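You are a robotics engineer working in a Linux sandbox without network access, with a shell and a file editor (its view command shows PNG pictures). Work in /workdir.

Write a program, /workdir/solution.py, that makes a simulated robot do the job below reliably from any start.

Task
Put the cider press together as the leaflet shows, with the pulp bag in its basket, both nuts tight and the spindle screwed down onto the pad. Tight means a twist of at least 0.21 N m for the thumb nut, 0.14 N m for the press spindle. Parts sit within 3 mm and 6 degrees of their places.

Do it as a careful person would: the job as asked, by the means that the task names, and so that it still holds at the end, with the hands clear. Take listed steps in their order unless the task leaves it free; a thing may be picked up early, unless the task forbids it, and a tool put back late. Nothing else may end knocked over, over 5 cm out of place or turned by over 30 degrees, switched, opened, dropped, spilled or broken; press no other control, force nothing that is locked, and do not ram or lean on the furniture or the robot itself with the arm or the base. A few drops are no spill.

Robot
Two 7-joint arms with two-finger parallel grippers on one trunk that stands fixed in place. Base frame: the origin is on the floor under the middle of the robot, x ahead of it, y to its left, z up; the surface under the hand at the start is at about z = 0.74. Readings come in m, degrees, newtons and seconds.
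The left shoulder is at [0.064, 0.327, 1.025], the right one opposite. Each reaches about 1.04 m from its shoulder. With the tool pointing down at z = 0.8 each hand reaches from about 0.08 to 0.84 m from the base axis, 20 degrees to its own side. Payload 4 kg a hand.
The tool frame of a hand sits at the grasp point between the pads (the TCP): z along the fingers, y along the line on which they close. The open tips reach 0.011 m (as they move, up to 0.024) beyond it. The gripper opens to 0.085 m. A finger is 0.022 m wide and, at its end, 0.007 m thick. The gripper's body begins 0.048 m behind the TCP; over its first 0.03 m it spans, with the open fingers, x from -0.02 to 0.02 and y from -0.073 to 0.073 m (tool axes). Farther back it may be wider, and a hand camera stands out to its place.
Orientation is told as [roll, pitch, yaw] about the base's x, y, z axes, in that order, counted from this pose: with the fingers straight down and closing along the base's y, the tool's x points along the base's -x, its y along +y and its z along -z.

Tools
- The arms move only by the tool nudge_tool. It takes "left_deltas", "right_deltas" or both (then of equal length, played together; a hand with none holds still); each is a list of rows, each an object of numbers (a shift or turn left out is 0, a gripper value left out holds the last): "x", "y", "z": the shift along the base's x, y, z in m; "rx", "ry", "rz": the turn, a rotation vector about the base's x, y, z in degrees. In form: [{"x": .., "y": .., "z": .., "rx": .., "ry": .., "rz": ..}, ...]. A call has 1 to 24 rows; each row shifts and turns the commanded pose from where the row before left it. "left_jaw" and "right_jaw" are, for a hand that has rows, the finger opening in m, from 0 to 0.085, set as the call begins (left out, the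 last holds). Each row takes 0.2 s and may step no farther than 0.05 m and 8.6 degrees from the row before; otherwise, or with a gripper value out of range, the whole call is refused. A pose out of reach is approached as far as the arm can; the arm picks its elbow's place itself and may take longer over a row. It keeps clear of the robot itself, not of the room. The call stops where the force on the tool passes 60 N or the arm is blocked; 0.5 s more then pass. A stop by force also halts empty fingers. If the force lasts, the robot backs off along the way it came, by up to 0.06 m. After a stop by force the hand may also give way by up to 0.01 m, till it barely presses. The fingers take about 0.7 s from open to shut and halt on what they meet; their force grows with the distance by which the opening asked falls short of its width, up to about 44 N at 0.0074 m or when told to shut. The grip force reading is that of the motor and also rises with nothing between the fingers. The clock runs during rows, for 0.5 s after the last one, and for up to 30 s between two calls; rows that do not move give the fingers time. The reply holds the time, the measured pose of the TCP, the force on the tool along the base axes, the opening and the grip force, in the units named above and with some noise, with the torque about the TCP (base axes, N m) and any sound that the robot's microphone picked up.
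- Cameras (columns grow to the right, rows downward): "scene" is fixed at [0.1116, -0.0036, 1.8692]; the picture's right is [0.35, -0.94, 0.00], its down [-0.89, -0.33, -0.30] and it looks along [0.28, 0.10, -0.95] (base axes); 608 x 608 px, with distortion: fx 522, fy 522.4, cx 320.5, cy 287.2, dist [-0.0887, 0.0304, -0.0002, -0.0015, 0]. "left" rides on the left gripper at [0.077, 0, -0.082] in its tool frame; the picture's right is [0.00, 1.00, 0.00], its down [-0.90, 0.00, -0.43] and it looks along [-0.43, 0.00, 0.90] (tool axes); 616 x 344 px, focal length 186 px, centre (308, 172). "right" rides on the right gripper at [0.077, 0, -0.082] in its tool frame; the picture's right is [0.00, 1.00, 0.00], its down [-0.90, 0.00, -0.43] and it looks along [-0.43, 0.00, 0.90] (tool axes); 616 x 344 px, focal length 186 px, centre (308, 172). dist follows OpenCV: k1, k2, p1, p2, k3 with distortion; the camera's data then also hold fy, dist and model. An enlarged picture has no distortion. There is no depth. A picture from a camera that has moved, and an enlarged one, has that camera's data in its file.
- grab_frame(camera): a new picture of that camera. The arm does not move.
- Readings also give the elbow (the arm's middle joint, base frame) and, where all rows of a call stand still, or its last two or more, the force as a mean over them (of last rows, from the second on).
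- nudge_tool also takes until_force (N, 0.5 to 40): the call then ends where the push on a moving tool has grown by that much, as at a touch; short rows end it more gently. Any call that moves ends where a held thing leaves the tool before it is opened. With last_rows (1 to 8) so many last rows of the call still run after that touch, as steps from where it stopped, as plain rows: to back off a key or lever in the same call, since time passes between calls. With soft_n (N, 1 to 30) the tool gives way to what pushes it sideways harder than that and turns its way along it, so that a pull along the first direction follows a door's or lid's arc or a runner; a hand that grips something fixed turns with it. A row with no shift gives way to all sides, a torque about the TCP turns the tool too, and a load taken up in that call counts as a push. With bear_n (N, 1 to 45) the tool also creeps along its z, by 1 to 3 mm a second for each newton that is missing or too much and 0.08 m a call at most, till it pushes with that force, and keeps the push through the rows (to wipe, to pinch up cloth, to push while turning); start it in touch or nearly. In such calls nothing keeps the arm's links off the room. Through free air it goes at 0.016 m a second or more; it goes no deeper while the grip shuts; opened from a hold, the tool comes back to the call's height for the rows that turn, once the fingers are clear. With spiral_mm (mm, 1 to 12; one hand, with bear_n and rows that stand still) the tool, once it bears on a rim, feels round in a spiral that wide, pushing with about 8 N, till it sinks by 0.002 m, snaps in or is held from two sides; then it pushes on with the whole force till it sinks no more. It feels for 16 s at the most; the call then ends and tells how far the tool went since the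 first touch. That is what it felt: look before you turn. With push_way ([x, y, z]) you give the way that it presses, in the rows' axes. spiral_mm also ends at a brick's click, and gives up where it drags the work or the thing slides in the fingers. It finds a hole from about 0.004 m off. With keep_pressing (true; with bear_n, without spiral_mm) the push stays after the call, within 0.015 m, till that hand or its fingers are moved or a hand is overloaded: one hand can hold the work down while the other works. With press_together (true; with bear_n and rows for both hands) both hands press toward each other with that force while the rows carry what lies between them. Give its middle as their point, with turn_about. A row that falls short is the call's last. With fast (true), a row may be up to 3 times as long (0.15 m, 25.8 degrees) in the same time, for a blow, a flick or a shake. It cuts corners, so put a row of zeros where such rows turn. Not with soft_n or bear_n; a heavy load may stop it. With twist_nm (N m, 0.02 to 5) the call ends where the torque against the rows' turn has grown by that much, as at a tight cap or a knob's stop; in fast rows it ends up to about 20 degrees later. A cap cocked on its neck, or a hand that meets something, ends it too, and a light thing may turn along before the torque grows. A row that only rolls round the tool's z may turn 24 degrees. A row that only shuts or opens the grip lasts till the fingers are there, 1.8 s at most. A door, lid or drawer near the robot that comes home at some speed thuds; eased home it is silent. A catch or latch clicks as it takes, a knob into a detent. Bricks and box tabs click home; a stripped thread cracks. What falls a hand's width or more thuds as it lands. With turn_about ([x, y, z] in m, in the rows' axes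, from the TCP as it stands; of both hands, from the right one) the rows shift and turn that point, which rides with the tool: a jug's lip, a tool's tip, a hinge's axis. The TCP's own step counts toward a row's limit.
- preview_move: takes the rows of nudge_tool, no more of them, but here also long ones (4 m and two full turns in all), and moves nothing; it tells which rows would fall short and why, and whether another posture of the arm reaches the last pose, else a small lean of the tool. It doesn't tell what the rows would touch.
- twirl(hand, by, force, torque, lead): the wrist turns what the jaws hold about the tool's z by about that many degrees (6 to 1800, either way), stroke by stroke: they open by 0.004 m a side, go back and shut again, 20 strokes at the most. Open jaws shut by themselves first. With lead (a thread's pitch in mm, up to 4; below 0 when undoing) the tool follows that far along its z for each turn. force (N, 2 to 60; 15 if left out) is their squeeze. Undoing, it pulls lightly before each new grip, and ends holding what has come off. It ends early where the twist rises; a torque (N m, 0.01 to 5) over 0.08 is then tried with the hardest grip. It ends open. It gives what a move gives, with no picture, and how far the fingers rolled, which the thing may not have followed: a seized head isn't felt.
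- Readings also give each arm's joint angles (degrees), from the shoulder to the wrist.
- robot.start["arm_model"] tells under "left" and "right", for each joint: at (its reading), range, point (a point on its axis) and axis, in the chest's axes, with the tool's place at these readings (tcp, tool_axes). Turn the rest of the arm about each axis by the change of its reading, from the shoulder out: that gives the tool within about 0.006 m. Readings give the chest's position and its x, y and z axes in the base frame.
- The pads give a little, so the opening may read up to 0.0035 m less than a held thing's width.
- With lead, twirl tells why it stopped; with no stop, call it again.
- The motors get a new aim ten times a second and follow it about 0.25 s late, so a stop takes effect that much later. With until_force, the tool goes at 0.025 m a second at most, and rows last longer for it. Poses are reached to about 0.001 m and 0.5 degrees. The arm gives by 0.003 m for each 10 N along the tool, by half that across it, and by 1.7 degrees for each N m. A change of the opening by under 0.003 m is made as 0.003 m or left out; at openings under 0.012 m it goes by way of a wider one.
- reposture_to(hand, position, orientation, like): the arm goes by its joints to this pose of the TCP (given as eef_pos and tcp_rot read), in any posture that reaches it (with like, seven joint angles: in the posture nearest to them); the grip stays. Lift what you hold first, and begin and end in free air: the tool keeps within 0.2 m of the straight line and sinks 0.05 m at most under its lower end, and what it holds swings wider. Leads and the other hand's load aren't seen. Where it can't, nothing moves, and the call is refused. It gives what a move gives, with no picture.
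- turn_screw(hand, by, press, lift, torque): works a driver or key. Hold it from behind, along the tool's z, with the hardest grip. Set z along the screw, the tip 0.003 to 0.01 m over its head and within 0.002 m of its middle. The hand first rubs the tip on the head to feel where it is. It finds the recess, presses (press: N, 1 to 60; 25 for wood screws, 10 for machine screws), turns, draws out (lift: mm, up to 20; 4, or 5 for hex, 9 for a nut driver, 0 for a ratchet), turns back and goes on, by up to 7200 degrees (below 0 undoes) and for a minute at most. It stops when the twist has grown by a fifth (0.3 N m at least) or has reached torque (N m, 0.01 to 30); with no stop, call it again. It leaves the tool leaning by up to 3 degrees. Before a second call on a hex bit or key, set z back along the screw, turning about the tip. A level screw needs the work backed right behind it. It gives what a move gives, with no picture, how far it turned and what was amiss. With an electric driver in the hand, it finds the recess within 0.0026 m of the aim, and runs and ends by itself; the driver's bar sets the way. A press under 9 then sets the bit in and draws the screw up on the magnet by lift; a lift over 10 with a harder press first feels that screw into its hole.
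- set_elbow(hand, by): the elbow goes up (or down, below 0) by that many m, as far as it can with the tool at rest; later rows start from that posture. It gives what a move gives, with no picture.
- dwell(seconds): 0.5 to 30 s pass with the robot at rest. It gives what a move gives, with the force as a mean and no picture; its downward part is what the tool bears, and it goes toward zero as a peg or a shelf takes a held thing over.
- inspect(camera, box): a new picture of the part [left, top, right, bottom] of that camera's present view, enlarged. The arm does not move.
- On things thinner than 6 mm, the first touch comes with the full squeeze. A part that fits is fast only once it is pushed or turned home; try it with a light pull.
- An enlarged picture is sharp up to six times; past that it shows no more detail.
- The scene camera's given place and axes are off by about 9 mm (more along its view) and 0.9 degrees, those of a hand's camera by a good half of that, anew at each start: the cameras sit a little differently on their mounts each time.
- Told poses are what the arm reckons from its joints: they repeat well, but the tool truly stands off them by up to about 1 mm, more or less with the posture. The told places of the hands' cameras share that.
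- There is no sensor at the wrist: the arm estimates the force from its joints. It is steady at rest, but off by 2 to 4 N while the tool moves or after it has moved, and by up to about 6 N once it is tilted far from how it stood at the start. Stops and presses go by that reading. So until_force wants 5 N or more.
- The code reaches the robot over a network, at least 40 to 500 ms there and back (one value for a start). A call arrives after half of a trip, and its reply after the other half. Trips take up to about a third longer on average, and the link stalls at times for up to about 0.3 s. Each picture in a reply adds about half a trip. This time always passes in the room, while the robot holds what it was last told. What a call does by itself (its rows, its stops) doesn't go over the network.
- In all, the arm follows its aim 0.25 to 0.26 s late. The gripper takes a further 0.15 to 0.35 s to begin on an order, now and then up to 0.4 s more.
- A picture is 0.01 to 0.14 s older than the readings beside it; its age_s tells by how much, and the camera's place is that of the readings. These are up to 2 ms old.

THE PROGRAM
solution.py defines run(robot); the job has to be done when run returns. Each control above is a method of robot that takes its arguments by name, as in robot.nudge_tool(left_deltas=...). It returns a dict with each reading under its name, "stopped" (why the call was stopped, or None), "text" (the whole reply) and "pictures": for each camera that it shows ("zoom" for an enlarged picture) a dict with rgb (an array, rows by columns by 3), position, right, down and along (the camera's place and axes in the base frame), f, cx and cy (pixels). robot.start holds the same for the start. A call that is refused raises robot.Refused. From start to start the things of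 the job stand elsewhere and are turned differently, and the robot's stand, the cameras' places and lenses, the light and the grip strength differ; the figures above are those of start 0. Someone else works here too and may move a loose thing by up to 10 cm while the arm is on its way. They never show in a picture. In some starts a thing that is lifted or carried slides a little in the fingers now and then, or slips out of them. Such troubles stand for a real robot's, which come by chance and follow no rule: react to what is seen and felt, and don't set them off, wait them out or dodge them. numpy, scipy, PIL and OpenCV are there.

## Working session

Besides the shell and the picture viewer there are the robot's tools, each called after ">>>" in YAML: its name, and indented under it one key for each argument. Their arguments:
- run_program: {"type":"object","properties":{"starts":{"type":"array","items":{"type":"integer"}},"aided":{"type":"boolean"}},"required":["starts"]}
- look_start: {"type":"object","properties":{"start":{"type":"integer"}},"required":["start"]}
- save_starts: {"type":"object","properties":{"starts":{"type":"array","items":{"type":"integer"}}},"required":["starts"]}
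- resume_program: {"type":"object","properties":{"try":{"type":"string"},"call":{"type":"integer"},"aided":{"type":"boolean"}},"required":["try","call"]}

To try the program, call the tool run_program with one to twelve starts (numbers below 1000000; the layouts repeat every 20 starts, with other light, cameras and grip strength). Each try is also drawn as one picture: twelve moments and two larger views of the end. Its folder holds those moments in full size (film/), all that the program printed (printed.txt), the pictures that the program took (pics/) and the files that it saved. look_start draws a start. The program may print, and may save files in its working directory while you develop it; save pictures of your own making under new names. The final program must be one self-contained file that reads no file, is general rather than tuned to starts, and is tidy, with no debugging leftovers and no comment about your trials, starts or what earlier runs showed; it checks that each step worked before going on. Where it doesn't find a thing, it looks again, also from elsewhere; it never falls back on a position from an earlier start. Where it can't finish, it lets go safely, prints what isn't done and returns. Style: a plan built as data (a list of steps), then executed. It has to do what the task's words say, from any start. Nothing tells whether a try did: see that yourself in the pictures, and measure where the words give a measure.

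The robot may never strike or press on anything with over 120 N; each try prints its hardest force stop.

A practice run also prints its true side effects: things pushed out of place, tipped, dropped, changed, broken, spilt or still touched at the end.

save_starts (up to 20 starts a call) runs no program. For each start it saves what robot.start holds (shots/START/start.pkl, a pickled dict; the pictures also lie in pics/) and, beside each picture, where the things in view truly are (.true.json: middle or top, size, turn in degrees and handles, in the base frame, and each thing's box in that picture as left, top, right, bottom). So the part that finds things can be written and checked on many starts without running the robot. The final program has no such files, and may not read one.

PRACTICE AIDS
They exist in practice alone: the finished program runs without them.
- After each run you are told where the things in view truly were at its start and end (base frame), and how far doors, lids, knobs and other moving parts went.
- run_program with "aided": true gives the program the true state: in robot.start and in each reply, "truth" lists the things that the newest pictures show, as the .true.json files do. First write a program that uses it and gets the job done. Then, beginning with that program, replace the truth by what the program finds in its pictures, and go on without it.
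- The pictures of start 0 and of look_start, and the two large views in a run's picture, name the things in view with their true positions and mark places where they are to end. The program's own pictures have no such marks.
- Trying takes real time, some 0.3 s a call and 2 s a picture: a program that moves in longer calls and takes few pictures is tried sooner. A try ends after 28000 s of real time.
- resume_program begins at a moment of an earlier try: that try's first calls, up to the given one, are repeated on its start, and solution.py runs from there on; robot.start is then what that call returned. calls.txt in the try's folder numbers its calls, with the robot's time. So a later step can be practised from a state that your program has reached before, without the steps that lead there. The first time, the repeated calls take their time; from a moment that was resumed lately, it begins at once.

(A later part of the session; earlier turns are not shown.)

```bash
cd /workdir && cat src/d_find.py
```

```text
# ---------------------------------------------------------------- finding things

class Grid:
    """A plan of a piece of the table; rows run along x, columns along y."""

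    def __init__(self, low, high, cell):
        self.low, self.cell = np.array(low, float), cell
        self.size = tuple(np.rint((np.array(high) - self.low) / cell).astype(int) + 1)

    @classmethod
    def about(cls, pose, radius):
        return cls(pose[:2, 3] - radius, pose[:2, 3] + radius, 0.003)

    def points(self, z):
        x, y = np.indices(self.size) * self.cell + self.low[:, None, None]
        return np.stack([x, y, np.full(self.size, z)], -1)

    def relief(self, solids):
        """The greatest height of these posed shapes over each cell; 0 where there is none."""
        heights = np.zeros(self.size, np.float32)
        triangles = np.concatenate([apply(pose, shape.triangles) for shape, pose in solids])
        corners = np.rint((triangles[..., :2] - self.low)[..., ::-1] / self.cell * 16).astype(np.int32)
        tops = triangles[..., 2].max(1)
        for k in np.argsort(tops):
            cv2.fillConvexPoly(heights, corners[k], float(tops[k]), shift=4)
        return heights

    def read(self, plan, points):
        index = np.rint((points[..., :2] - self.low) / self.cell).astype(int).clip(0, np.array(self.size) - 1)
        return plan[index[..., 0], index[..., 1]]


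def grown(plan, cells):
    """A plan in which each cell has the greatest value that lies within so many cells of it."""
    return cv2.dilate(plan, cv2.getStructuringElement(cv2.MORPH_ELLIPSE, (2 * cells + 1,) * 2))


def likeness(channels, paint):
    """How much each pixel looks like this paint."""
    grey, red, green, blue = np.moveaxis(channels, -1, 0)
    a, b = (red - (green + blue) / 2) / 1.6, 0.866 * (green - blue) / 1.6
    saturation = np.hypot(a, b)
    if paint is None:
        return np.exp(-(saturation / 0.3) ** 2) * (-grey / 1.5).clip(0, 1)
    hue, spread, least = paint
    return np.exp(-(wrap(np.degrees(np.arctan2(b, a)) - hue) / spread) ** 4) * (2 * saturation / least - 1).clip(0, 1)


def grain_of(plan, floor):
    """The direction of the edges in a plan, as two layers that are near 0 where there are none."""
    dx, dy = (cv2.Sobel(plan, cv2.CV_32F, d, 1 - d, scale=1 / 8).reshape(*plan.shape[:2], -1) for d in (1, 0))
    strength = (dx ** 2 + dy ** 2).sum(2) + floor ** 2
    return np.stack([(dx ** 2 - dy ** 2).sum(2) / strength, (2 * dx * dy).sum(2) / strength], -1)


def plan_of(views, grid, z, paint, solids):
    """Paint and edges of what the views show on a level, averaged over the views."""
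    points = grid.points(z)
    total, count = np.zeros((*grid.size, 3), np.float32), np.zeros(grid.size, np.float32)
    for view in views:
        pixels, depth = view.project(points)
        seen = view.inside(pixels, 4) & (depth > 0.02)
        seen &= cv2.remap(view.free(solids, z), pixels.astype(np.float32), None, cv2.INTER_NEAREST) > 0
        plan = cv2.remap(view.channels, pixels.astype(np.float32), None, cv2.INTER_LINEAR)
        weight = seen * (view.pose[2, 3] - z) ** 2 / ((points - view.pose[:3, 3]) ** 2).sum(2)
        total += np.dstack([likeness(plan, paint), grain_of(plan, 0.1)]) * weight[..., None]
        count += weight
    return total / count.clip(0.05)[..., None]


@functools.lru_cache(None)
def stencils(kind, rest, cell):
    """The height at which a kind is sought, and for each turn its pose and the stencil of its paint and edges."""
    mark = kind.sought or kind.shape
    radius = np.linalg.norm(apply(rest.pose, mark.triangles)[..., :2], axis=2).max()
    half = (math.ceil(radius / cell) + 5) * cell
    fine = Grid((-half - cell / 3,) * 2, (half + cell / 3,) * 2, cell / 3)
    period = kind.period if level(rest.pose) else 360
    yaws = np.linspace(0, period, math.ceil(math.radians(period) * radius / 0.012) or 1, endpoint=False)
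    found, height = [], 0.0
    for yaw in yaws[np.abs(wrap(yaws)) < 40] if kind is LEAFLET else yaws:
        pose = frame(yaw=yaw) @ rest.pose
        heights = fine.relief([(mark, pose)])
        height = float(np.median(heights[heights > 0]))
        inside, steps = (cv2.resize(np.float32(layer), None, fx=1 / 3, fy=1 / 3, interpolation=cv2.INTER_AREA)
                         for layer in (fine.relief([(kind.painted or mark, pose)]) > 0,
                                       (heights > 0) + ((heights - height) / 0.01).clip(0, 1)))
        around = grown(inside, 4) - grown(inside, 1)
        edges = grain_of(steps, 0.25)
        sharp = edges - 0.7 * cv2.GaussianBlur(edges, (0, 0), 2)
        found.append((pose, np.dstack([inside / inside.sum() - around / around.sum(), sharp / (sharp * edges).sum()])))
    return height, found


def guesses(kind, rest, floor, views, grid, solids):
    """The few poses on a floor at which the views look most like a thing that rests in this way, with their scores."""
    relief = grid.relief(solids).clip(TABLE) if solids else np.full(grid.size, TABLE)
    free = grown(np.uint8(relief > floor + 0.005 * (floor > TABLE) + 0.002), 1) == 0
    if kind is LEAFLET:
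        free &= grid.points(0)[..., 0] > 0.55
    height, turns = stencils(kind, rest, grid.cell)
    plan = plan_of(views, grid, floor + height, kind.paint, solids) * free[..., None]
    plan *= np.float32(kind.cues)[[0, 1, 1]]
    best, which = np.zeros(grid.size, np.float32), np.zeros(grid.size, int)
    for index, (_, stencil) in enumerate(turns):
        score = free * sum(cv2.filter2D(plan[..., k], -1, stencil[..., k], borderType=cv2.BORDER_CONSTANT)
                           for k in range(3))
        which[score > best] = index
        best = np.maximum(best, score)
    spacing = 0.07 if kind in (LEAFLET, APPLE) else 0.025
    for _ in range(8 if kind is LEAFLET else 5):
        row, column = map(int, np.unravel_index(best.argmax(), grid.size))
        if best[row, column] > 0.45:
            for yaw in (0,) if level(rest.pose) else (0, 180):
                place = frame([*(grid.low + np.array([row, column]) * grid.cell), floor], yaw=yaw)
                yield float(best[row, column]), place @ turns[which[row, column]][0]
        cv2.circle(best, (column, row), round(spacing / grid.cell), 0, -1)


def middle_of(kind, pose):
    """The point halfway up a thing's axis."""
    return apply(pose, kind.shape.corners().mean(0) * UP)


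def floor_under(kind, pose):
    """The table, or the top of the rack for a thing that is higher up."""
    lowest = apply(pose, kind.dots)[:, 2].min()
    return min(FLOORS, key=lambda floor: abs(floor - lowest))


def heading_of(pose):
    """The yaw of a thing that lies on its side."""
    return math.degrees(math.atan2(pose[0, 2], -pose[1, 2]))


def lying(kind, pose):
    """The pose in which a thing rests flat on a floor, with the place and heading of a given pose."""
    rest = kind.rest_at(pose).pose
    rest = frame(UP * floor_under(kind, pose), yaw=yaw_of(pose) if level(rest) else heading_of(pose)) @ rest
    return shifted(rest, (middle_of(kind, pose) - middle_of(kind, rest)) * [1, 1, 0])


def refine(kind, pose, views, blockers, span):
    """Correct a resting thing's pose; gives it and the share of its outline that matches."""
    spin = {0: 0, 45: 1}.get(kind.period, 0.5) if level(pose) else 0.5 if kind.period else 2
    axes, before = frame(middle_of(kind, pose)), pose
    pose = sweep(kind.shape, pose, views, (span, 40 if kind is LEAFLET else span, 0, 0, 0, span * spin), axes, blockers)
    if level(pose):
        fits = [fit(kind.shape, start, views, (3, 3, 0, 0, 0, 4 * spin), axes, blockers) for start in (before, pose)]
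        return max(fits, key=lambda found: found[1])
    rest, widths = lying(kind, pose), (4, 3, 3, 2, 2, 1.5, 1.2, 1.2)
    axes = frame(middle_of(kind, rest), yaw=heading_of(pose))
    flat = fit(kind.shape, rest, views, (3, 3, 0, 0, 2 * kind.play[5], 4), axes, blockers, widths=widths)
    propped = fit(kind.shape, pose, views, (2, 2, 2, 3, 8, 3), axes, blockers, widths=widths)
    return propped if kind.period and propped[1] > 1.2 * flat[1] else flat


def tipped(kind, pose, views, blockers):
    """The pose of a thing that may be lifted or tilted by what is under it; its share is marked down for that."""
    pose, share = fit(kind.shape, pose, views, (2, 2, 2, 3, 3, 0), None, blockers, widths=(8, 6, 4, 3, 2, 1.5, 1.2))
    return pose, share / 1.25 * (apply(pose, kind.dots)[:, 2].min() > TABLE - 0.001)


def merit(found):
    """How convincing a score, a pose and the share of its outline that matches are together."""
    return found[0] * found[2] ** 2


class Tumble:
    """The search for a fallen thing that may lean on others, at any height and turn."""

    def __init__(self, kind, views, grid, others):
        self.kind, self.views, self.grid, self.chance = kind, views, grid, np.random.default_rng(0)
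        self.solids = [(t.kind.shape, t.pose) for t in others]
        low = [(shape, pose) for shape, pose in self.solids if pose[2, 3] < TABLE + 0.145]
        self.relief = cv2.erode(grid.relief(low), np.ones((3, 3))).clip(TABLE)
        self.maps = [self.novelties(view, others) for view in views]

    def heights(self, points):
        """How high points are over what lies beneath them."""
        return points[..., 2] - self.grid.read(self.relief, points)

    def likely(self, pose):
        """A weight for a pose: it should not sink into other things, and it should cover what they leave unexplained."""
        points = apply(pose, self.kind.dots)
        covered = [cv2.remap(layers, np.float32(view.project(points[None])[0]), None, cv2.INTER_LINEAR)[0, :, ::3].max(1)
                   for view, layers in zip(self.views, self.maps)]
        return np.mean(self.heights(points) > -0.003) * min(1.0, 0.4 + np.mean(covered))

    def novelties(self, view, others):
        """The paint, and the direction and strength of the edges, that other things do not account for in a view."""
        alike = [(t.kind.shape, t.pose) for t in others if t.kind.paint and abs(t.kind.paint[0] - self.kind.paint[0]) < 15]
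        new = view.free([(t.kind.shape, t.pose) for t in others if t.kind is LEAFLET], 0)
        for shape, pose in self.solids:
            pixels = view.project(apply(pose, view.outline(shape, pose, self.solids, 1500)[0]))[0]
            new[tuple(np.rint(pixels).astype(int).T[::-1])] = 0
        paint = np.where(view.free(alike, 0) & new, likeness(view.channels, self.kind.paint), 0.3)
        grain = grain_of(view.channels, 0.06) * cv2.erode(new, np.ones((5, 5)))[..., None]
        return np.float32(np.dstack([paint, grain, cv2.blur(np.linalg.norm(grain, axis=2), (3, 3))]))

    def guesses(self):
        """A few poses with scores: many are drawn by chance, then ever nearer the best, on ever sharper pictures."""
        shape, chance = self.kind.shape, self.chance
        middle, along = shape.corners().mean(0), np.diff(shape.ends, axis=1)[:, 0]
        lengths = np.linalg.norm(along, axis=1)
        picks = chance.choice(len(along), 40, p=lengths / lengths.sum())
        marks = shape.ends[picks, 0] + along[picks] * chance.random((40, 1))
        spots = chance.choice((self.kind.painted or shape).dots(0.006), 24)
        points = np.concatenate([marks, marks + 0.003 * unit(along[picks]), spots]) - middle
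        centre = self.grid.points(TABLE + 0.07).mean((0, 1))
        places = centre + chance.uniform(-1, 1, (32000, 3)) * [0.15, 0.15, 0.07]
        turns = Rotation.from_quat(chance.normal(size=(len(places), 4)))
        for blur in (0.012, 0.009, 0.006, 0.004, 0.003, 0.002, 0.0015):
            world = points @ turns.as_matrix().transpose(0, 2, 1) + places[:, None]
            heights = self.heights(world)
            scores = -2 * (heights < -blur).mean(1) - 10 * (heights.min(1) - 0.01).clip(0)
            for view, layers in zip(self.views, self.maps):
                pixels = np.float32(view.project(world)[0])
                layers = cv2.GaussianBlur(layers, (0, 0), blur * view.f / math.dist(centre, view.pose[:3, 3]))
                seen = cv2.remap(layers, pixels, None, cv2.INTER_LINEAR)
                x, y = np.moveaxis(unit(pixels[:, 40:80] - pixels[:, :40]), -1, 0)
                edges = (y * y - x * x) * seen[:, :40, 1] - 2 * x * y * seen[:, :40, 2] + seen[:, :40, 3]
                scores += (0.6 * seen[:, 80:, 0].mean(1) + 0.8 * edges.mean(1)) / len(self.views)
            order = np.argsort(-scores)
            cells = np.floor(np.c_[places / 0.03, 1.5 * turns.apply(UP)])[order]
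            order = order[np.sort(np.unique(cells, axis=0, return_index=True)[1])][:round(blur * 17000)]
            best = [(scores[k], frame(places[k], turns[k].as_matrix()) @ frame(-middle)) for k in order[:12]]
            parents = np.repeat(order, 150)
            places = places[parents] + chance.normal(0, 0.7 * blur, (len(parents), 3))
            turns = Rotation.from_rotvec(chance.normal(0, 20 * blur, (len(parents), 3))) * turns[parents]
        return [(min(score, 0.8), pose @ frame(2 * middle, OVER) if self.kind is STAVE and pose[2, 2] < 0 else pose)
                for score, pose in best]

    def polish(self, pose, tries):
        """The best of so many fits from about a pose, and its share, which is marked down unless it lies flat."""
        kind, start, best = self.kind, pose, (0.0, 0.0)
        for _ in range(tries):
            found, share = fit(kind.shape, start, self.views, (3, 3, 3, 5, 5, 5), frame(middle_of(kind, start)),
                               self.solids, widths=(6, 4, 3, 3, 2, 2, 1.5, 1.2, 1.2))
            if share * self.likely(found) > best[0] * best[1]:
                pose, best = found, (share, self.likely(found))
            pivot = frame(apply(pose, self.chance.choice(kind.dots)))
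            start = nudged(pose, pivot, self.chance.normal(0, (1, 1, 4, 10, 10, 5)) * self.chance.uniform(0.3, 2))
        rest = lying(kind, pose)
        leaning, resting = (np.percentile(apply(either, kind.dots)[:, 2], (0, 100)) for either in (pose, rest))
        if np.abs(leaning - resting).max() < 0.004 and abs(lean_of(pose) - lean_of(rest)) < 8:
            return refine(kind, rest, self.views, self.solids, 2)
        return pose, best[0] / 1.12

    def fits(self, resting):
        """Scores, poses and shares for a leaning thing, together with those found for a resting one."""
        fits = resting + [(score, *self.polish(pose, 3)) for score, pose in self.guesses()]
        fits.sort(key=lambda found: merit(found) * self.likely(found[1]) ** 2)
        fits += [(score, *self.polish(pose, 70)) for score, pose, _ in fits[-2:]]
        return [(score * self.likely(pose) ** 2, pose, share) for score, pose, share in fits]


@dataclasses.dataclass(eq=False)
class Thing:
    """One thing on the table, as far as it is known."""
    kind: Kind
    pose: np.ndarray
    on: "Thing" = None                  # what it stands in or on, if not the table
    held: bool = False
    disturbed: bool = False             # whether it may have fallen over
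    cramped: bool = False               # whether there was no room for the usual grips
    arm: "Arm" = None                   # the arm that held it last
    beds: tuple = ()                    # support and pose of where it was taken from and where it is going
    place: "Place" = None               # the place in the press that it has got


class Room:
    """Heights of what the arms must stay above, with margins from tight to vast."""
    grid = Grid((0, -0.85), (1.1, 0.85), 0.002)

    def __init__(self, solids, fence):
        self.tight = np.full(self.grid.size, TABLE + 0.19, np.float32)
        if solids:
            self.tight = self.grid.relief(solids).clip(TABLE)
        self.tight[:, round((fence - self.grid.low[1]) / self.grid.cell):] = TABLE + 0.3
        self.near = grown(self.tight, 2)
        self.wide = cv2.dilate(self.tight, np.ones((19, 19)))
        self.vast = cv2.dilate(self.tight, np.ones((61, 61)))

    def gap(self, plan, pose, points):
        """The least height over a plan of these points, carried to a pose."""
        points = apply(pose, points)
        return float((points[:, 2] - self.grid.read(plan, points)).min())

    def least_height(self, pose, points):
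        """The height of a pose at which these points are well clear."""
        return pose[2, 3] + 0.012 - self.gap(self.wide, pose, points)


class Scene:
    """What is known of the things on the table."""
    area = Grid((0.15, -0.7), (0.95, 0.75), 0.003)

    def __init__(self):
        self.things, self.rooms, self.surveyed = [], {}, False
        self.fence = 0.64               # the hands go no farther to the left, where there is a wall

    def of(self, kind):
        return [thing for thing in self.things if thing.kind is kind]

    def solids(self, *but):
        """Shapes and poses of all that stands about."""
        return [(t.kind.shape, t.pose) for t in self.things if not t.held and t not in but]

    def room(self, *but):
        """The heights of these solids; till the table has been surveyed, one safe height."""
        solids = self.solids(*but) if self.surveyed else []
        key = b"".join(pose.round(3).tobytes() for _, pose in solids)
        if key not in self.rooms:
            self.rooms = dict(list(self.rooms.items())[-3:]) | {key: Room(solids, self.fence)}
        return self.rooms[key]

    def move(self, thing, pose):
        """Put a thing elsewhere, with all that it carries."""
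        for other in self.things:
            if other.on is thing:
                self.move(other, pose @ inverse(thing.pose) @ other.pose)
        thing.pose = pose

    def supports(self, thing):
        """What a thing stands on, from the table upward, and last the thing itself."""
        return [*self.supports(thing.on), thing] if thing else []

    def carried_by(self, thing):
        return [t for other in self.things if other.on is thing for t in (other, *self.carried_by(other))]

    def search(self, kind, views, grid=area, but=(), expected=None, fallen=False):
        """The likeliest pose of a thing of this kind, or None; one that has fallen may rest in any way."""
        blockers, found = self.solids(*but), [] if expected is None else [(1.0, expected)]
        for rest in kind.rests if fallen or kind is SPINDLE else kind.rests[:1]:
            for floor in FLOORS if fallen else FLOORS[:1]:
                found += guesses(kind, rest, floor, views, grid, blockers)
        if kind is APPLE:
            return found[0][1] if found else None
        fits = [(score, *refine(kind, pose, views, blockers, kind.vague)) for score, pose in found]
        if fallen and len(views) > 1:
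            fits += [(score, *tipped(kind, pose, views, blockers)) for score, pose, _ in fits if level(pose)]
        known = [middle_of(kind, other.pose) for other in self.of(kind) if other not in but]
        fits = [(score, pose, share) for score, pose, share in fits
                if all(math.dist(middle_of(kind, pose)[:2], at[:2]) > 0.025 for at in known)]
        if fallen and kind.upsets and len(views) > 1 and grid is not self.area:
            fits = Tumble(kind, views, grid, [t for t in self.things if not t.held and t not in but]).fits(fits)
        return max([(0.12, None, 1.0), *(found for found in fits if found[2] > kind.sure)], key=merit)[1]

    def add(self, kind, views):
        """Look for one more thing of this kind."""
        pose = self.search(kind, views)
        if pose is None:
            return False
        thing = Thing(kind, pose)
        self.things.append(thing)
        self.fence = max(self.fence, pose[1, 3] + 0.12 * bool(kind.grip))
        if kind is RACK:
            self.things += [Thing(STAVE, pose @ slot, thing) for slot in RACK_SLOTS]
        return True
```

```bash
cd /workdir && ls runs | tail -12; ls runs/035_start124 runs/035_start124/film; cat dbg.py
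```

```text
034_start117
034_start118
034_start119
034_start120
035_start121
035_start122
035_start123
035_start124
035_start125
035_start126
035_start127
035_start128
runs/035_start124:
calls.txt
film
film.png
log.pkl
log.txt
pics
printed.txt
solution.py

runs/035_start124/film:
00_0s.png
01_46s.png
02_105s.png
03_152s.png
04_211s.png
05_294s.png
06_366s.png
07_591s.png
08_820s.png
09_1060s.png
10_1257s.png
11_1402s.png

# ---- development harness
import pickle, time as _time, traceback, base64, zlib
np.set_printoptions(suppress=True, linewidth=200, precision=4)
_print = print
def log(*a):
    with open('log.txt', 'a') as f: f.write(' '.join(str(x) for x in a).replace('array', '') + '\n')
def print(*a): log('PRINT', *a); _print(*a)
PICS = []; STATE = {'n': 0, 'truth': None, 'job': None}
def short(v):
    if isinstance(v, list) and v and isinstance(v[0], dict):
        return f"{len(v)}r" + str([round(sum(r.get(k, 0) for r in v) * m, 1) for k, m in (('x', 1e3), ('y', 1e3), ('z', 1e3), ('rx', 1), ('ry', 1), ('rz', 1))]).replace(' ', '')
    return round(v, 4) if isinstance(v, float) else v
class Spy:
    def __init__(s, robot): s.r = robot; s.start = robot.start; s.Refused = robot.Refused; STATE['truth'] = robot.start.get('truth')
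    def __getattr__(s, name):
        def call(**k):
            r = getattr(s.r, name)(**k); STATE['n'] += 1
            if r.get('truth'): STATE['truth'] = r['truth']
            h = k.get('hand') or k.get('camera') or ('left' if 'left_deltas' in k else 'right')
            t = f"  #{STATE['n']} {name[:6]} {h[0]} " + ' '.join(f"{a.replace(h + '_', '')}={short(v)}" for a, v in k.items() if a not in ('hand', 'camera', 'like', 'position', 'orientation'))
            if h + '_eef_pos' in r:
                arm = [a for a in STATE['job'].arms if a.side == h][0]
                R = Rotation.from_euler('xyz', r[h + '_tcp_rot'], degrees=True).as_matrix() @ TOOL_DOWN
                t += f" t={r['time_s']} p={(1e3 * (r[h + '_eef_pos'] - arm.offset)).round(1)} e={(1e3 * (r[h + '_eef_pos'] - arm.offset - arm.aim[:3, 3])).round(1)}{rotvec(R @ arm.aim[:3, :3].T).round(1)} F={np.round(r[h + '_ft_force']).astype(int)} Tz={r[h + '_wrist_torque'][2]} w={r[h + '_gripper_width'] * 1e3:.1f} q={np.round(r[h + '_joint angles']).astype(int)}"
                extra = (r['text'].split('chest axes')[-1] + '\n').split('\n', 1)[-1]
                extra = ' | '.join(l for l in extra.split('\n') if l.strip() and not l.startswith('truth') and l != r['stopped'])[:400]
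                if r['stopped'] or extra: t += f" STOP={(r['stopped'] or '').replace('the force on the tool changed by as much as was asked', 'felt').split('; the commanded')[0][:140]} {extra}"
            log(' '.join(t.split()).replace('[ ', '['))
            return r
        return call
def d6(a, b):
    D = inverse(a) @ b
    return np.r_[1e3 * D[:3, 3], rotvec(D[:3, :3])].round(1)
def true_of(thing):
    T = [t for t in STATE['truth'] or [] if t['name'] == thing.kind.name and 'centre' in t]
    if not T: return ''
    c = apply(thing.pose, thing.kind.shape.corners().mean(0) * ([1, 1, 1] if thing.kind is BASE else UP)); t = min(T, key=lambda t: np.linalg.norm(t['centre'] - c))
    return f"true-est {(1e3 * (t['centre'] - c)).round(1)} yaw {wrap(t['yaw'] - yaw_of(thing.pose), thing.kind.period or 1):.1f} tilt {t.get('tilt')} c {t['centre']}"
def after(cls, name, fn):
    old = getattr(cls, name)
    def new(s, *a, **k):
        t0 = _time.process_time(); pre = fn.pre(s, *a, **k) if hasattr(fn, 'pre') else None
        r = old(s, *a, **k); fn(s, r, pre, _time.process_time() - t0, *a, **k); return r
    setattr(cls, name, new)
def _pic(s, v, pre, dt, *a, **k):
    PICS.append(dict(n=STATE['n'], hand=s.side, jpg=cv2.imencode('.png', v.rgb)[1], f=v.f, centre=v.centre, told=v.told, mount=s.mount.copy(), w=s.opening, held=s.held and (s.held.kind.name, s.hold),
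                     things=[(t.kind.name, t.pose.copy(), t.held) for t in s.scene.things], truth=STATE['truth']))
after(Arm, 'picture', _pic)
after(Job, 'calibrate', lambda s, r, pre, dt, arm, v: log('CAL', arm.side, d6(np.eye(4), arm.mount), np.round(rotvec(arm.mount[:3, :3]), 2), f'{dt:.1f}s'))
after(Job, 'survey', lambda s, r, pre, dt: [log('FOUND', t.kind.name, t.pose[:3, 3].round(3), round(yaw_of(t.pose)), round(lean_of(t.pose)), true_of(t)) for t in s.scene.things if t.kind is not STAVE])
def _loc(s, r, pre, dt, t, v): log('LOCATE', t.kind.name, d6(pre, t.pose), true_of(t), f'{dt:.1f}s')
_loc.pre = lambda s, t, v: t.pose
after(Job, 'locate', _loc)
def _hold(s, r, pre, dt, arm, v): log('HOLD', f'{dt:.1f}s', d6(np.eye(4), frame([0, 0, -0.018]) @ arm.hold @ inverse(pre) @ frame([0, 0, 0.018])), true_of(Thing(arm.held.kind, v.tool @ arm.hold)), 'PRIOR', true_of(Thing(arm.held.kind, v.tool @ pre)).split(' tilt')[0])
_hold.pre = lambda s, arm, v: arm.hold
after(Job, 'check_hold', _hold)
after(Job, 'choose', lambda s, g, pre, dt, t, p: log('CHOOSE', t.kind.name, g.arm.side, g.grip.point, 'yaw', round(yaw_of(g.tool)), 'lean', round(lean_of(g.tool)), 'final' if g.place is p else ('stage', s.seat(g.place)[:3, 3], round(lean_of(s.seat(g.place)))), f'{dt:.1f}s'))
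after(Job, 'lower', lambda s, r, pre, dt, arm, p, tool, *a: log('LOWER', r, (1e3 * (arm.pose[:3, 3] - tool[:3, 3])).round(1)))
after(Job, 'sits', lambda s, r, pre, dt, t, p, v: log('CONFIRM', t.kind.name, r, d6(most_like(p.entries(s.seat(p)), t.pose), t.pose), true_of(t)))
after(Job, 'catch_thread', lambda s, r, pre, dt, arm, p: log('THREAD', r, (1e3 * (arm.held.pose[:3, 3] - s.seat(p)[:3, 3])).round(1)))
after(Job, 'touch_top', lambda s, r, pre, dt, arm, t, y: log('TOUCH', round(1e3 * (t.pose[2, 3] - s.seat(t.place)[2, 3]), 1)))
after(Job, 'seek', lambda s, r, pre, dt, t: log('SEEK', t.kind.name, t.pose[:3, 3].round(3), round(yaw_of(t.pose)), round(lean_of(t.pose)), true_of(t)))
def _lu(s, r, pre, dt, arm, p, tool): log('LINEUP', d6(tool, r), f'{dt:.1f}s')
after(Job, 'line_up', _lu)
_fit = fit
def fit(shape, pose, views, doubt, *a, **k):
    p, sh = _fit(shape, pose, views, doubt, *a, **k)
    if STATE.get('verbose') and (any(shape is t.mark for t in TARGETS + [RACK_HOLE] if t) or k.get('widths', (0,))[0] == 8): log('   fit', 'tip' if 'widths' in k else 'mark', d6(pose, p), round(sh, 2))
    if k.get('pad_views'): log('   calfit', round(sh, 2))
    return p, sh
_refine = refine
def refine(kind, pose, views, *a, **k):
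    p, sh = _refine(kind, pose, views, *a, **k)
    if STATE.get('verbose') and kind is not RACK: log('   refine', kind.name, d6(pose, p), round(sh, 2))
    return p, sh
_guesses = guesses
def guesses(kind, rest, floor, *a):
    for g in _guesses(kind, rest, floor, *a):
        if STATE.get('verbose') and kind is not RACK and (rest is not kind.rests[0] or floor > TABLE or kind.upsets): log('   guess', kind.name, kind.rests.index(rest), round(g[0], 2), g[1][:3, 3].round(3))
        yield g
KINDS = {k.name: k for k in list(globals().values()) if isinstance(k, Kind)}
TARGETS = [s.details[0] if s.details else None for s in PLAN]
def snapshot(job, k):
    T = job.scene.things
    return dict(k=k, n=STATE['n'], fence=job.scene.fence, outline=job.outline, start=STATE['start'],
                things=[(t.kind.name, t.pose, T.index(t.on) if t.on else None, TARGETS.index(t.place) if t.place else None, job.arms.index(t.arm) if t.arm else None) for t in T],
                arms=[dict(mount=a.mount.copy(), offset=a.offset, aim=a.aim) for a in job.arms])
RESUME = None; SNAPS = {}; LAST = 99; SKIP = False
_init = Job.__init__
def _new_init(job, spy):
    snap = STATE['snap'] = RESUME and pickle.loads(zlib.decompress(base64.b64decode(RESUME)))
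    now = spy.start
    if snap: spy.start = snap['start']
    STATE['start'] = {k: v for k, v in spy.start.items() if k not in ('pictures', 'truth', 'text')}
    STATE['start']['pictures'] = {h: {**spy.start['pictures'][h], 'rgb': np.zeros((9, 9, 3), np.uint8)} for h in ('left', 'right')}
    _init(job, spy); STATE['job'] = job
    if snap:
        STATE['n'] = snap['n']; job.scene.fence = snap['fence']; job.outline = snap['outline']
        job.scene.things = [Thing(KINDS[t[0]], t[1]) for t in snap['things']]
        for t, d in zip(job.scene.things, snap['things']):
            t.on = None if d[2] is None else job.scene.things[d[2]]
            t.place = None if d[3] is None else TARGETS[d[3]]; t.arm = None if d[4] is None else job.arms[d[4]]; t.disturbed = bool(t.arm)
        job.scene.surveyed = True
        for a, d in zip(job.arms, snap['arms']):
            a.mount[:] = d['mount']; a.offset = d['offset']; a.aim = d['aim']
        r = now if 'left_eef_pos' in now else spy.dwell(seconds=0.5)
        for a in job.arms:
            a.note(r)
            if snap.get('sync'): a.aim = a.pose
Job.__init__ = _new_init
_perform = Job.perform
def _new_perform(job, step):
    k = [s is step for s in PLAN].index(True)
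    if STATE['snap'] and k < STATE['snap']['k'] or k > LAST: return
    if k: SNAPS[k] = snapshot(job, k); STATE['verbose'] = True
    if k == LAST: return extra(job)
    if SKIP and step.action is Job.tighten: return
    log('STEP', k, step.text, 'after call', STATE['n'], 'cpu', round(_time.process_time()))
    try: _perform(job, step)
    except Exception:
        log(traceback.format_exc()); raise
Job.perform = _new_perform
_run = run
def run(robot):
    try: _run(Spy(robot))
    except Exception:
        log(traceback.format_exc()); _print(traceback.format_exc()[-600:])
    pickle.dump(dict(pics=PICS, snaps=SNAPS), open('log.pkl', 'wb'))
def extra(job): pass
```

View /workdir/runs/035_start124/film.png

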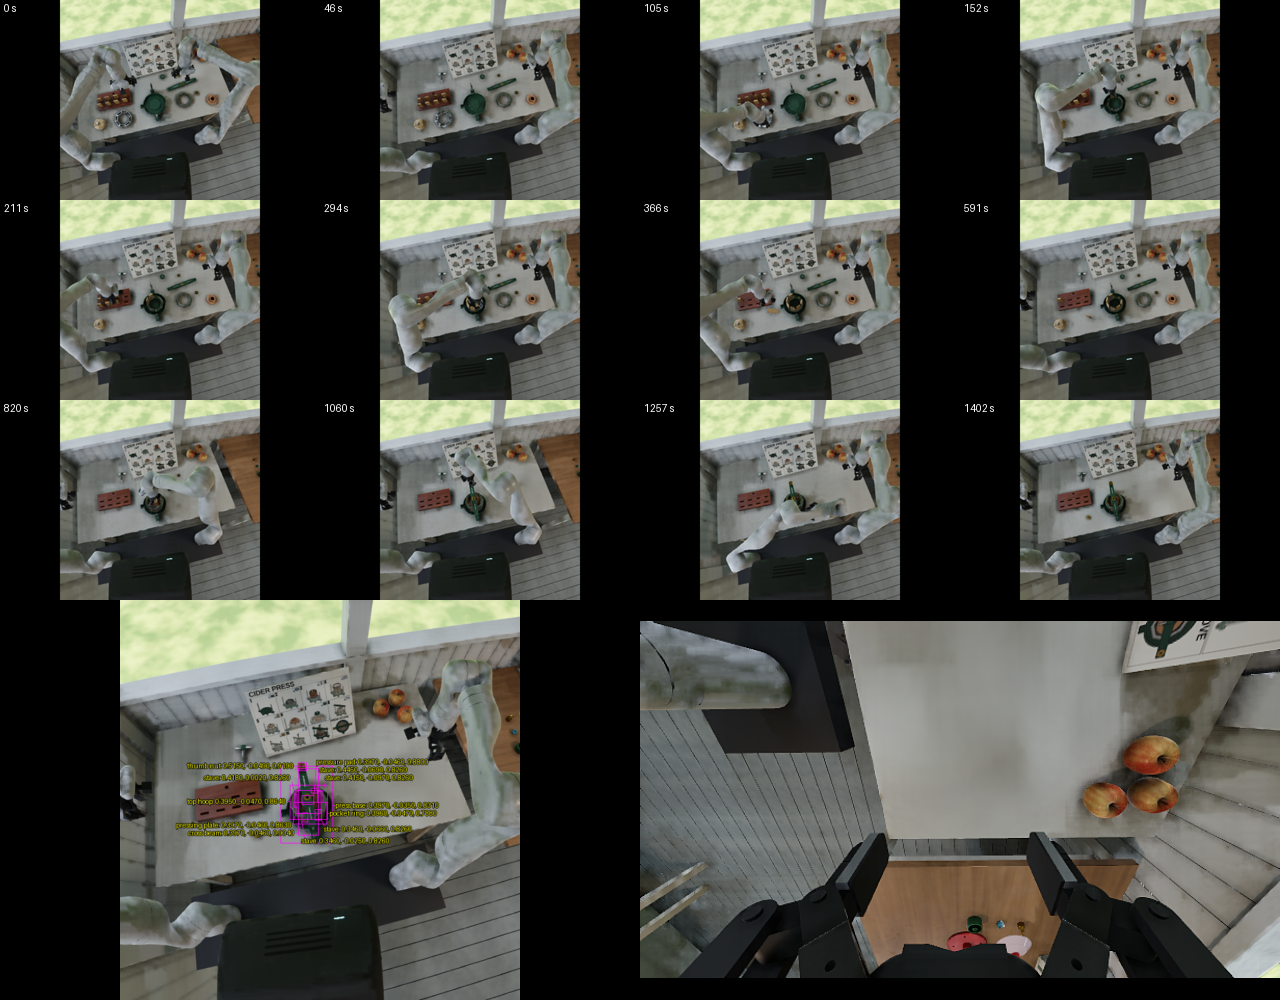

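```bash
cd /workdir && grep -n "blocked" runs/035_start124/log.txt | head -3 | cut -c1-400; n=$(grep -n "blocked" runs/035_start124/log.txt | head -1 | cut -d: -f1); sed -n "$((n-40)),$((n+30))p" runs/035_start124/log.txt | grep -v "^   " | cut -c1-330
```

```text
1300:#626 repost l t=1342.4 p=[360.7 214.9 1132.2] e=[18.6 52.8 52.2][5.6 -10.5 7.4] F=[-1 -4 1] Tz=0.2 w=28.0 q=[102 -52 61 107 12 69 62] STOP=stopped (left hand): the arm was blocked (forearm on something outside) stops so far: 1
1301:#627 repost l t=1343.8 p=[358.7 214.1 1141.4] e=[-2. -0.8 9.2][-0.4 -0.1 -0.8] F=[0 -3 2] Tz=0.14 w=28.0 q=[102 -52 60 106 11 70 63] STOP=stopped (left hand): the arm was blocked (forearm on something outside) hardest press of base, trunk or arm so far: 58 N | stops so far: 2
1302:#628 repost l t=1345.3 p=[356.6 215.4 1149.1] e=[-2.1 1.3 7.7][-0. 0.2 -0.5] F=[0 -4 1] Tz=0.25 w=28.0 q=[102 -51 60 105 10 72 63] STOP=stopped (left hand): the arm was blocked (forearm on something outside) hardest press of base, trunk or arm so far: 66 N | stops so far: 3
#606 nudge_ l deltas=5r[0.0,0.0,-11.0,0.0,0.0,0.0] until_force=10 t=1279.6 p=[345.7 146.9 767. ] e=[0.7 0.5 6.9][0.1 0.2 -0.2] F=[2 -1 -2] Tz=0.29 w=28.8 q=[24 56 -14 88 9 75 -11] STOP=stopped in row 5 (left hand): felt
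LOWER True [0.  0.2 0.3]
#607 nudge_ l deltas=1r[0.0,0.0,0.0,0.0,0.0,0.0] jaw=0.044 t=1281.1 p=[345.8 146.9 767.1] e=[0.1 0. 0.1][-0. -0. 0.5] F=[2 0 -2] Tz=0.42 w=44.0 q=[23 56 -14 88 9 75 -11]
#608 nudge_ l deltas=4r[32.2,-19.0,14.2,0.0,0.0,0.0] t=1282.7 p=[377.4 128.3 781.7] e=[-0.5 0.4 0.5][0. 0.1 0.5] F=[1 0 -3] Tz=0.29 w=44.0 q=[24 58 -14 80 8 82 -10]
#609 nudge_ l deltas=5r[0.0,0.0,61.2,0.0,0.0,0.0] t=1284.4 p=[377.8 127.6 843. ] e=[-0.1 -0.3 0.5][-0. -0.1 0.5] F=[1 1 -1] Tz=0.46 w=44.0 q=[24 52 -14 79 7 88 -10]
#610 nudge_ l deltas=14r[42.1,322.1,237.6,-31.7,-18.0,-59.9] t=1288.1 p=[420. 450.2 1080.9] e=[-0. 0.2 0.9][-0. 0.2 0.1] F=[0 0 1] Tz=0.11 w=44.0 q=[-34 11 -19 89 4 81 105]
CHOOSE thumb nut left (0, 0, 9.1) yaw 75 lean 52 ('stage', ([0.34  , 0.157 , 0.7543]), 90) 0.5s
#611 nudge_ l deltas=12r[-78.4,-274.2,-199.7,0.0,0.0,-3.5] jaw=0.085 t=1291.9 p=[341.2 175.7 881.3] e=[-0.4 -0.1 1. ][-0.1 0.4 0.1] F=[1 0 0] Tz=0.17 w=85.2 q=[4 19 -30 122 14 42 50]
#612 inspec l box=[220, 83, 384, 174]
#613 nudge_ l deltas=14r[-26.2,-32.9,0.0,0.0,-0.0,110.0] jaw=0.085 t=1295.9 p=[315.6 143.8 881.5] e=[0.2 0.8 1.2][-0.3 -0.1 0.2] F=[0 1 -1] Tz=0.11 w=85.2 q=[32 16 -5 124 2 40 -54]
#614 inspec l box=[214, 76, 401, 180]
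#615 nudge_ l deltas=11r[24.3,9.8,2.4,-9.2,6.1,80.0] jaw=0.085 t=1299.2 p=[339.8 154.2 883.6] e=[0.1 1.5 0.9][0.4 -0.1 0.3] F=[-1 -1 0] Tz=0.27 w=85.2 q=[30 14 8 128 -22 34 -101]
#616 inspec l box=[228, 84, 388, 174]
LOCATE thumb nut [-0.1  1.   0.3  0.1 -0.  74.9] true-est [ 175.9 -199.6  172. ] yaw 0.0 tilt 0 c [0.515, -0.049, 0.919] 19.9s
#617 nudge_ l deltas=24r[1.7,6.6,120.0,14.9,-31.1,-141.7] jaw=0.044 t=1325.2 p=[341.1 159.3 1003.1] e=[-0.3 -0.1 0.4][-0.4 0.1 -0.1] F=[-1 0 2] Tz=0.25 w=44.0 q=[72 -20 40 137 9 26 8]
#618 nudge_ l deltas=17r[0.7,2.8,-214.6,-17.5,-4.6,-59.7] jaw=0.044 t=1329.3 p=[341.8 162. 789.2] e=[-0.4 -0.2 1.1][-0.1 0.3 -0.2] F=[1 -5 2] Tz=0.08 w=44.0 q=[122 -85 108 126 46 38 69]
#619 nudge_ l deltas=1r[0.0,0.0,0.0,0.0,0.0,0.0] jaw=0.044 t=1330.3 p=[341.8 162.1 789.7] e=[-0.4 -0.1 1.6][0.1 0.3 -0.2] F=[0 -5 2] Tz=0.09 w=44.0 q=[122 -84 108 126 46 38 69]
#620 nudge_ l deltas=2r[0.0,0.0,-5.9,0.0,0.0,0.0] until_force=8 t=1331.4 p=[341.8 161.9 783.5] e=[-0.4 -0.3 1.3][-0. 0.3 -0.2] F=[0 -6 1] Tz=-0.03 w=44.0 q=[122 -85 109 126 46 38 69]
#621 nudge_ l deltas=5r[0.0,0.0,-17.5,0.0,0.0,0.0] until_force=8 t=1333.1 p=[342.3 162.2 765.7] e=[0.1 0. 1. ][-0. 0.3 -0.1] F=[1 -4 1] Tz=0.05 w=44.0 q=[123 -87 112 125 48 37 70]
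#622 nudge_ l deltas=1r[-0.1,-0.0,-0.8,0.0,-0.3,0.1] t=1334.0 p=[342.4 161.9 764.7] e=[0.3 -0.2 0.8][0.1 0.6 -0.3] F=[0 -4 1] Tz=0.1 w=44.0 q=[123 -87 112 125 48 37 70]
#623 nudge_ l deltas=1r[0.0,0.0,0.0,0.0,0.0,0.0] jaw=0.0 t=1336.1 p=[342.3 161.8 765. ] e=[0.2 -0.3 1.1][-0.1 0.3 -0.3] F=[0 -3 3] Tz=0.21 w=28.0 q=[122 -87 112 125 49 36 70]
#624 nudge_ l deltas=3r[0.0,0.0,30.0,0.0,0.0,0.0] t=1337.4 p=[341.6 162.3 795. ] e=[-0.5 0.2 1.1][-0.1 0.2 -0.2] F=[-2 -4 0] Tz=0.07 w=28.0 q=[122 -84 108 126 45 38 69]
#625 nudge_ l deltas=12r[0.0,0.0,286.1,0.0,0.0,0.0] t=1340.5 p=[341.4 161.9 1081.1] e=[-0.7 -0.2 1.1][-0. 0.2 -0.2] F=[0 -4 2] Tz=-0.03 w=28.0 q=[116 -61 70 112 14 64 58]
#626 repost l t=1342.4 p=[360.7 214.9 1132.2] e=[18.6 52.8 52.2][5.6 -10.5 7.4] F=[-1 -4 1] Tz=0.2 w=28.0 q=[102 -52 61 107 12 69 62] STOP=stopped (left hand): the arm was blocked (forearm on something outside) stops so far: 1
#627 repost l t=1343.8 p=[358.7 214.1 1141.4] e=[-2. -0.8 9.2][-0.4 -0.1 -0.8] F=[0 -3 2] Tz=0.14 w=28.0 q=[102 -52 60 106 11 70 63] STOP=stopped (left hand): the arm was blocked (forearm on something outside) hardest press of base, trunk or arm so far: 58 N | stops so far: 2
#628 repost l t=1345.3 p=[356.6 215.4 1149.1] e=[-2.1 1.3 7.7][-0. 0.2 -0.5] F=[0 -4 1] Tz=0.25 w=28.0 q=[102 -51 60 105 10 72 63] STOP=stopped (left hand): the arm was blocked (forearm on something outside) hardest press of base, trunk or arm so far: 66 N | stops so far: 3
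#629 nudge_ l deltas=24r[-5.0,-29.7,-329.5,8.6,47.4,175.5] t=1346.3 p=[354.7 211.8 1148.1] e=[3.1 26.1 328.5][-18.8 -103.8 -141.1] F=[1 -2 1] Tz=0.03 w=28.0 q=[102 -51 60 105 10 71 62] STOP=stopped in row 2 (left hand): the arm was blocked (forearm on something outside) hardest press of base, trunk or arm so far: 66 N | stops so
PRINT start the second thumb nut on its thread: the left arm was held up
#630 nudge_ l deltas=1r[0.0,0.0,0.0,0.0,0.0,0.0] t=1347.2 p=[354.8 211.8 1148.2] e=[0.1 0. 0.1][0. 0. 0.] F=[1 -2 1] Tz=0.03 w=28.0 q=[102 -51 60 105 10 71 62] STOP= hardest press of base, trunk or arm so far: 66 N | stops so far: 4
#631 nudge_ r deltas=1r[0.0,0.0,0.0,0.0,0.0,0.0] t=1348.9 p=[419.7 -450.2 1080.5] e=[-0.4 0. 0.5][0. 0. 0.] F=[-2 1 0] Tz=0.21 w=85.2 q=[-36 10 -21 89 4 81 105] STOP= hardest press of base, trunk or arm so far: 66 N | stops so far: 4
#632 nudge_ l deltas=24r[-3.3,-8.8,-328.7,8.6,47.4,175.2] t=1350.1 p=[352.4 205.9 1145.7] e=[1. 2.9 326.3][-18.6 -103.6 -140.8] F=[1 -4 0] Tz=-0.03 w=28.0 q=[102 -50 60 106 10 70 62] STOP=stopped in row 2 (left hand): the arm was blocked (forearm on something outside) hardest press of base, trunk or arm so far: 66 N | stops so f
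PRINT start the second thumb nut on its thread: the left arm was held up
#633 nudge_ l deltas=1r[0.0,0.0,0.0,0.0,0.0,0.0] t=1351.0 p=[352.5 205.9 1145.7] e=[0.1 0. 0. ][0. 0.1 -0.1] F=[1 -3 0] Tz=-0.03 w=28.0 q=[102 -50 60 106 10 70 62] STOP= hardest press of base, trunk or arm so far: 66 N | stops so far: 5
#634 nudge_ r deltas=1r[0.0,0.0,0.0,0.0,0.0,0.0] t=1351.9 p=[420. -450.2 1079.8] e=[0.3 0. -0.7][0. 0.1 -0. ] F=[-1 3 0] Tz=0.14 w=85.2 q=[-36 10 -21 89 4 81 104] STOP= hardest press of base, trunk or arm so far: 66 N | stops so far: 5
#635 nudge_ l deltas=24r[-1.2,-3.5,-326.5,8.5,47.5,174.7] t=1353.1 p=[350.5 201.8 1144.3] e=[-0.7 -0.6 325.1][-18.5 -103.5 -140.4] F=[0 -3 2] Tz=0.17 w=28.0 q=[102 -50 60 107 9 69 61] STOP=stopped in row 2 (left hand): the arm was blocked (forearm on something outside) hardest press of base, trunk or arm so far: 66 N | stops so 
PRINT start the second thumb nut on its thread: the left arm was held up
#636 nudge_ l deltas=1r[0.0,0.0,0.0,0.0,0.0,0.0] t=1354.0 p=[350.6 201.9 1144.4] e=[0.1 0.1 0.1][0. 0. 0.] F=[0 -3 2] Tz=0.16 w=28.0 q=[101 -50 60 107 9 69 61] STOP= hardest press of base, trunk or arm so far: 66 N | stops so far: 6
#637 nudge_ r deltas=1r[0.0,0.0,0.0,0.0,0.0,0.0] t=1355.0 p=[419.9 -450.1 1079.9] e=[-0.1 0.1 0.1][0. 0. 0.] F=[-1 1 0] Tz=0.14 w=85.2 q=[-36 10 -21 89 4 81 104] STOP= hardest press of base, trunk or arm so far: 66 N | stops so far: 6
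#638 nudge_ l deltas=24r[0.5,0.1,-325.3,8.5,47.6,174.2] t=1356.1 p=[349.4 198.8 1144.6] e=[-1.6 -3.1 325.6][-18.3 -103.2 -140.1] F=[1 -3 -1] Tz=0.04 w=28.0 q=[101 -50 60 107 9 68 61] STOP=stopped in row 2 (left hand): the arm was blocked (forearm on something outside) hardest press of base, trunk or arm so far: 66 N | stops so f
PRINT start the second thumb nut on its thread: the left arm was held up
#639 nudge_ l deltas=1r[0.0,0.0,0.0,0.0,0.0,0.0] t=1357.1 p=[349.5 198.8 1144.6] e=[0.1 0. 0. ][-0. 0. 0.1] F=[1 -3 -1] Tz=0.04 w=28.0 q=[101 -50 60 107 9 68 61] STOP= hardest press of base, trunk or arm so far: 66 N | stops so far: 7
#640 nudge_ r deltas=1r[0.0,0.0,0.0,0.0,0.0,0.0] t=1358.0 p=[419.6 -450.2 1079.9] e=[-0.3 -0.1 0. ][0. 0. 0.] F=[-1 2 0] Tz=0.17 w=85.2 q=[-36 10 -21 89 4 81 104] STOP= hardest press of base, trunk or arm so far: 66 N | stops so far: 7
#641 nudge_ l deltas=24r[1.4,2.8,-325.5,8.4,47.8,173.7] t=1359.2 p=[347. 193.4 1141.7] e=[-3.8 -8.2 322.6][-17.9 -103. -139.7] F=[0 -3 0] Tz=0.07 w=28.0 q=[101 -49 59 108 9 67 60] STOP=stopped in row 2 (left hand): the arm was blocked (forearm on something outside) hardest press of base, trunk or arm so far: 66 N | stops so far:
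PRINT start the second thumb nut on its thread: the left arm was held up
Traceback (most recent call last):
  File "solution.py", line 2163, in _new_perform
  File "solution.py", line 1973, in perform
  File "solution.py", line 1967, in perform
  File "solution.py", line 1959, in recover
```

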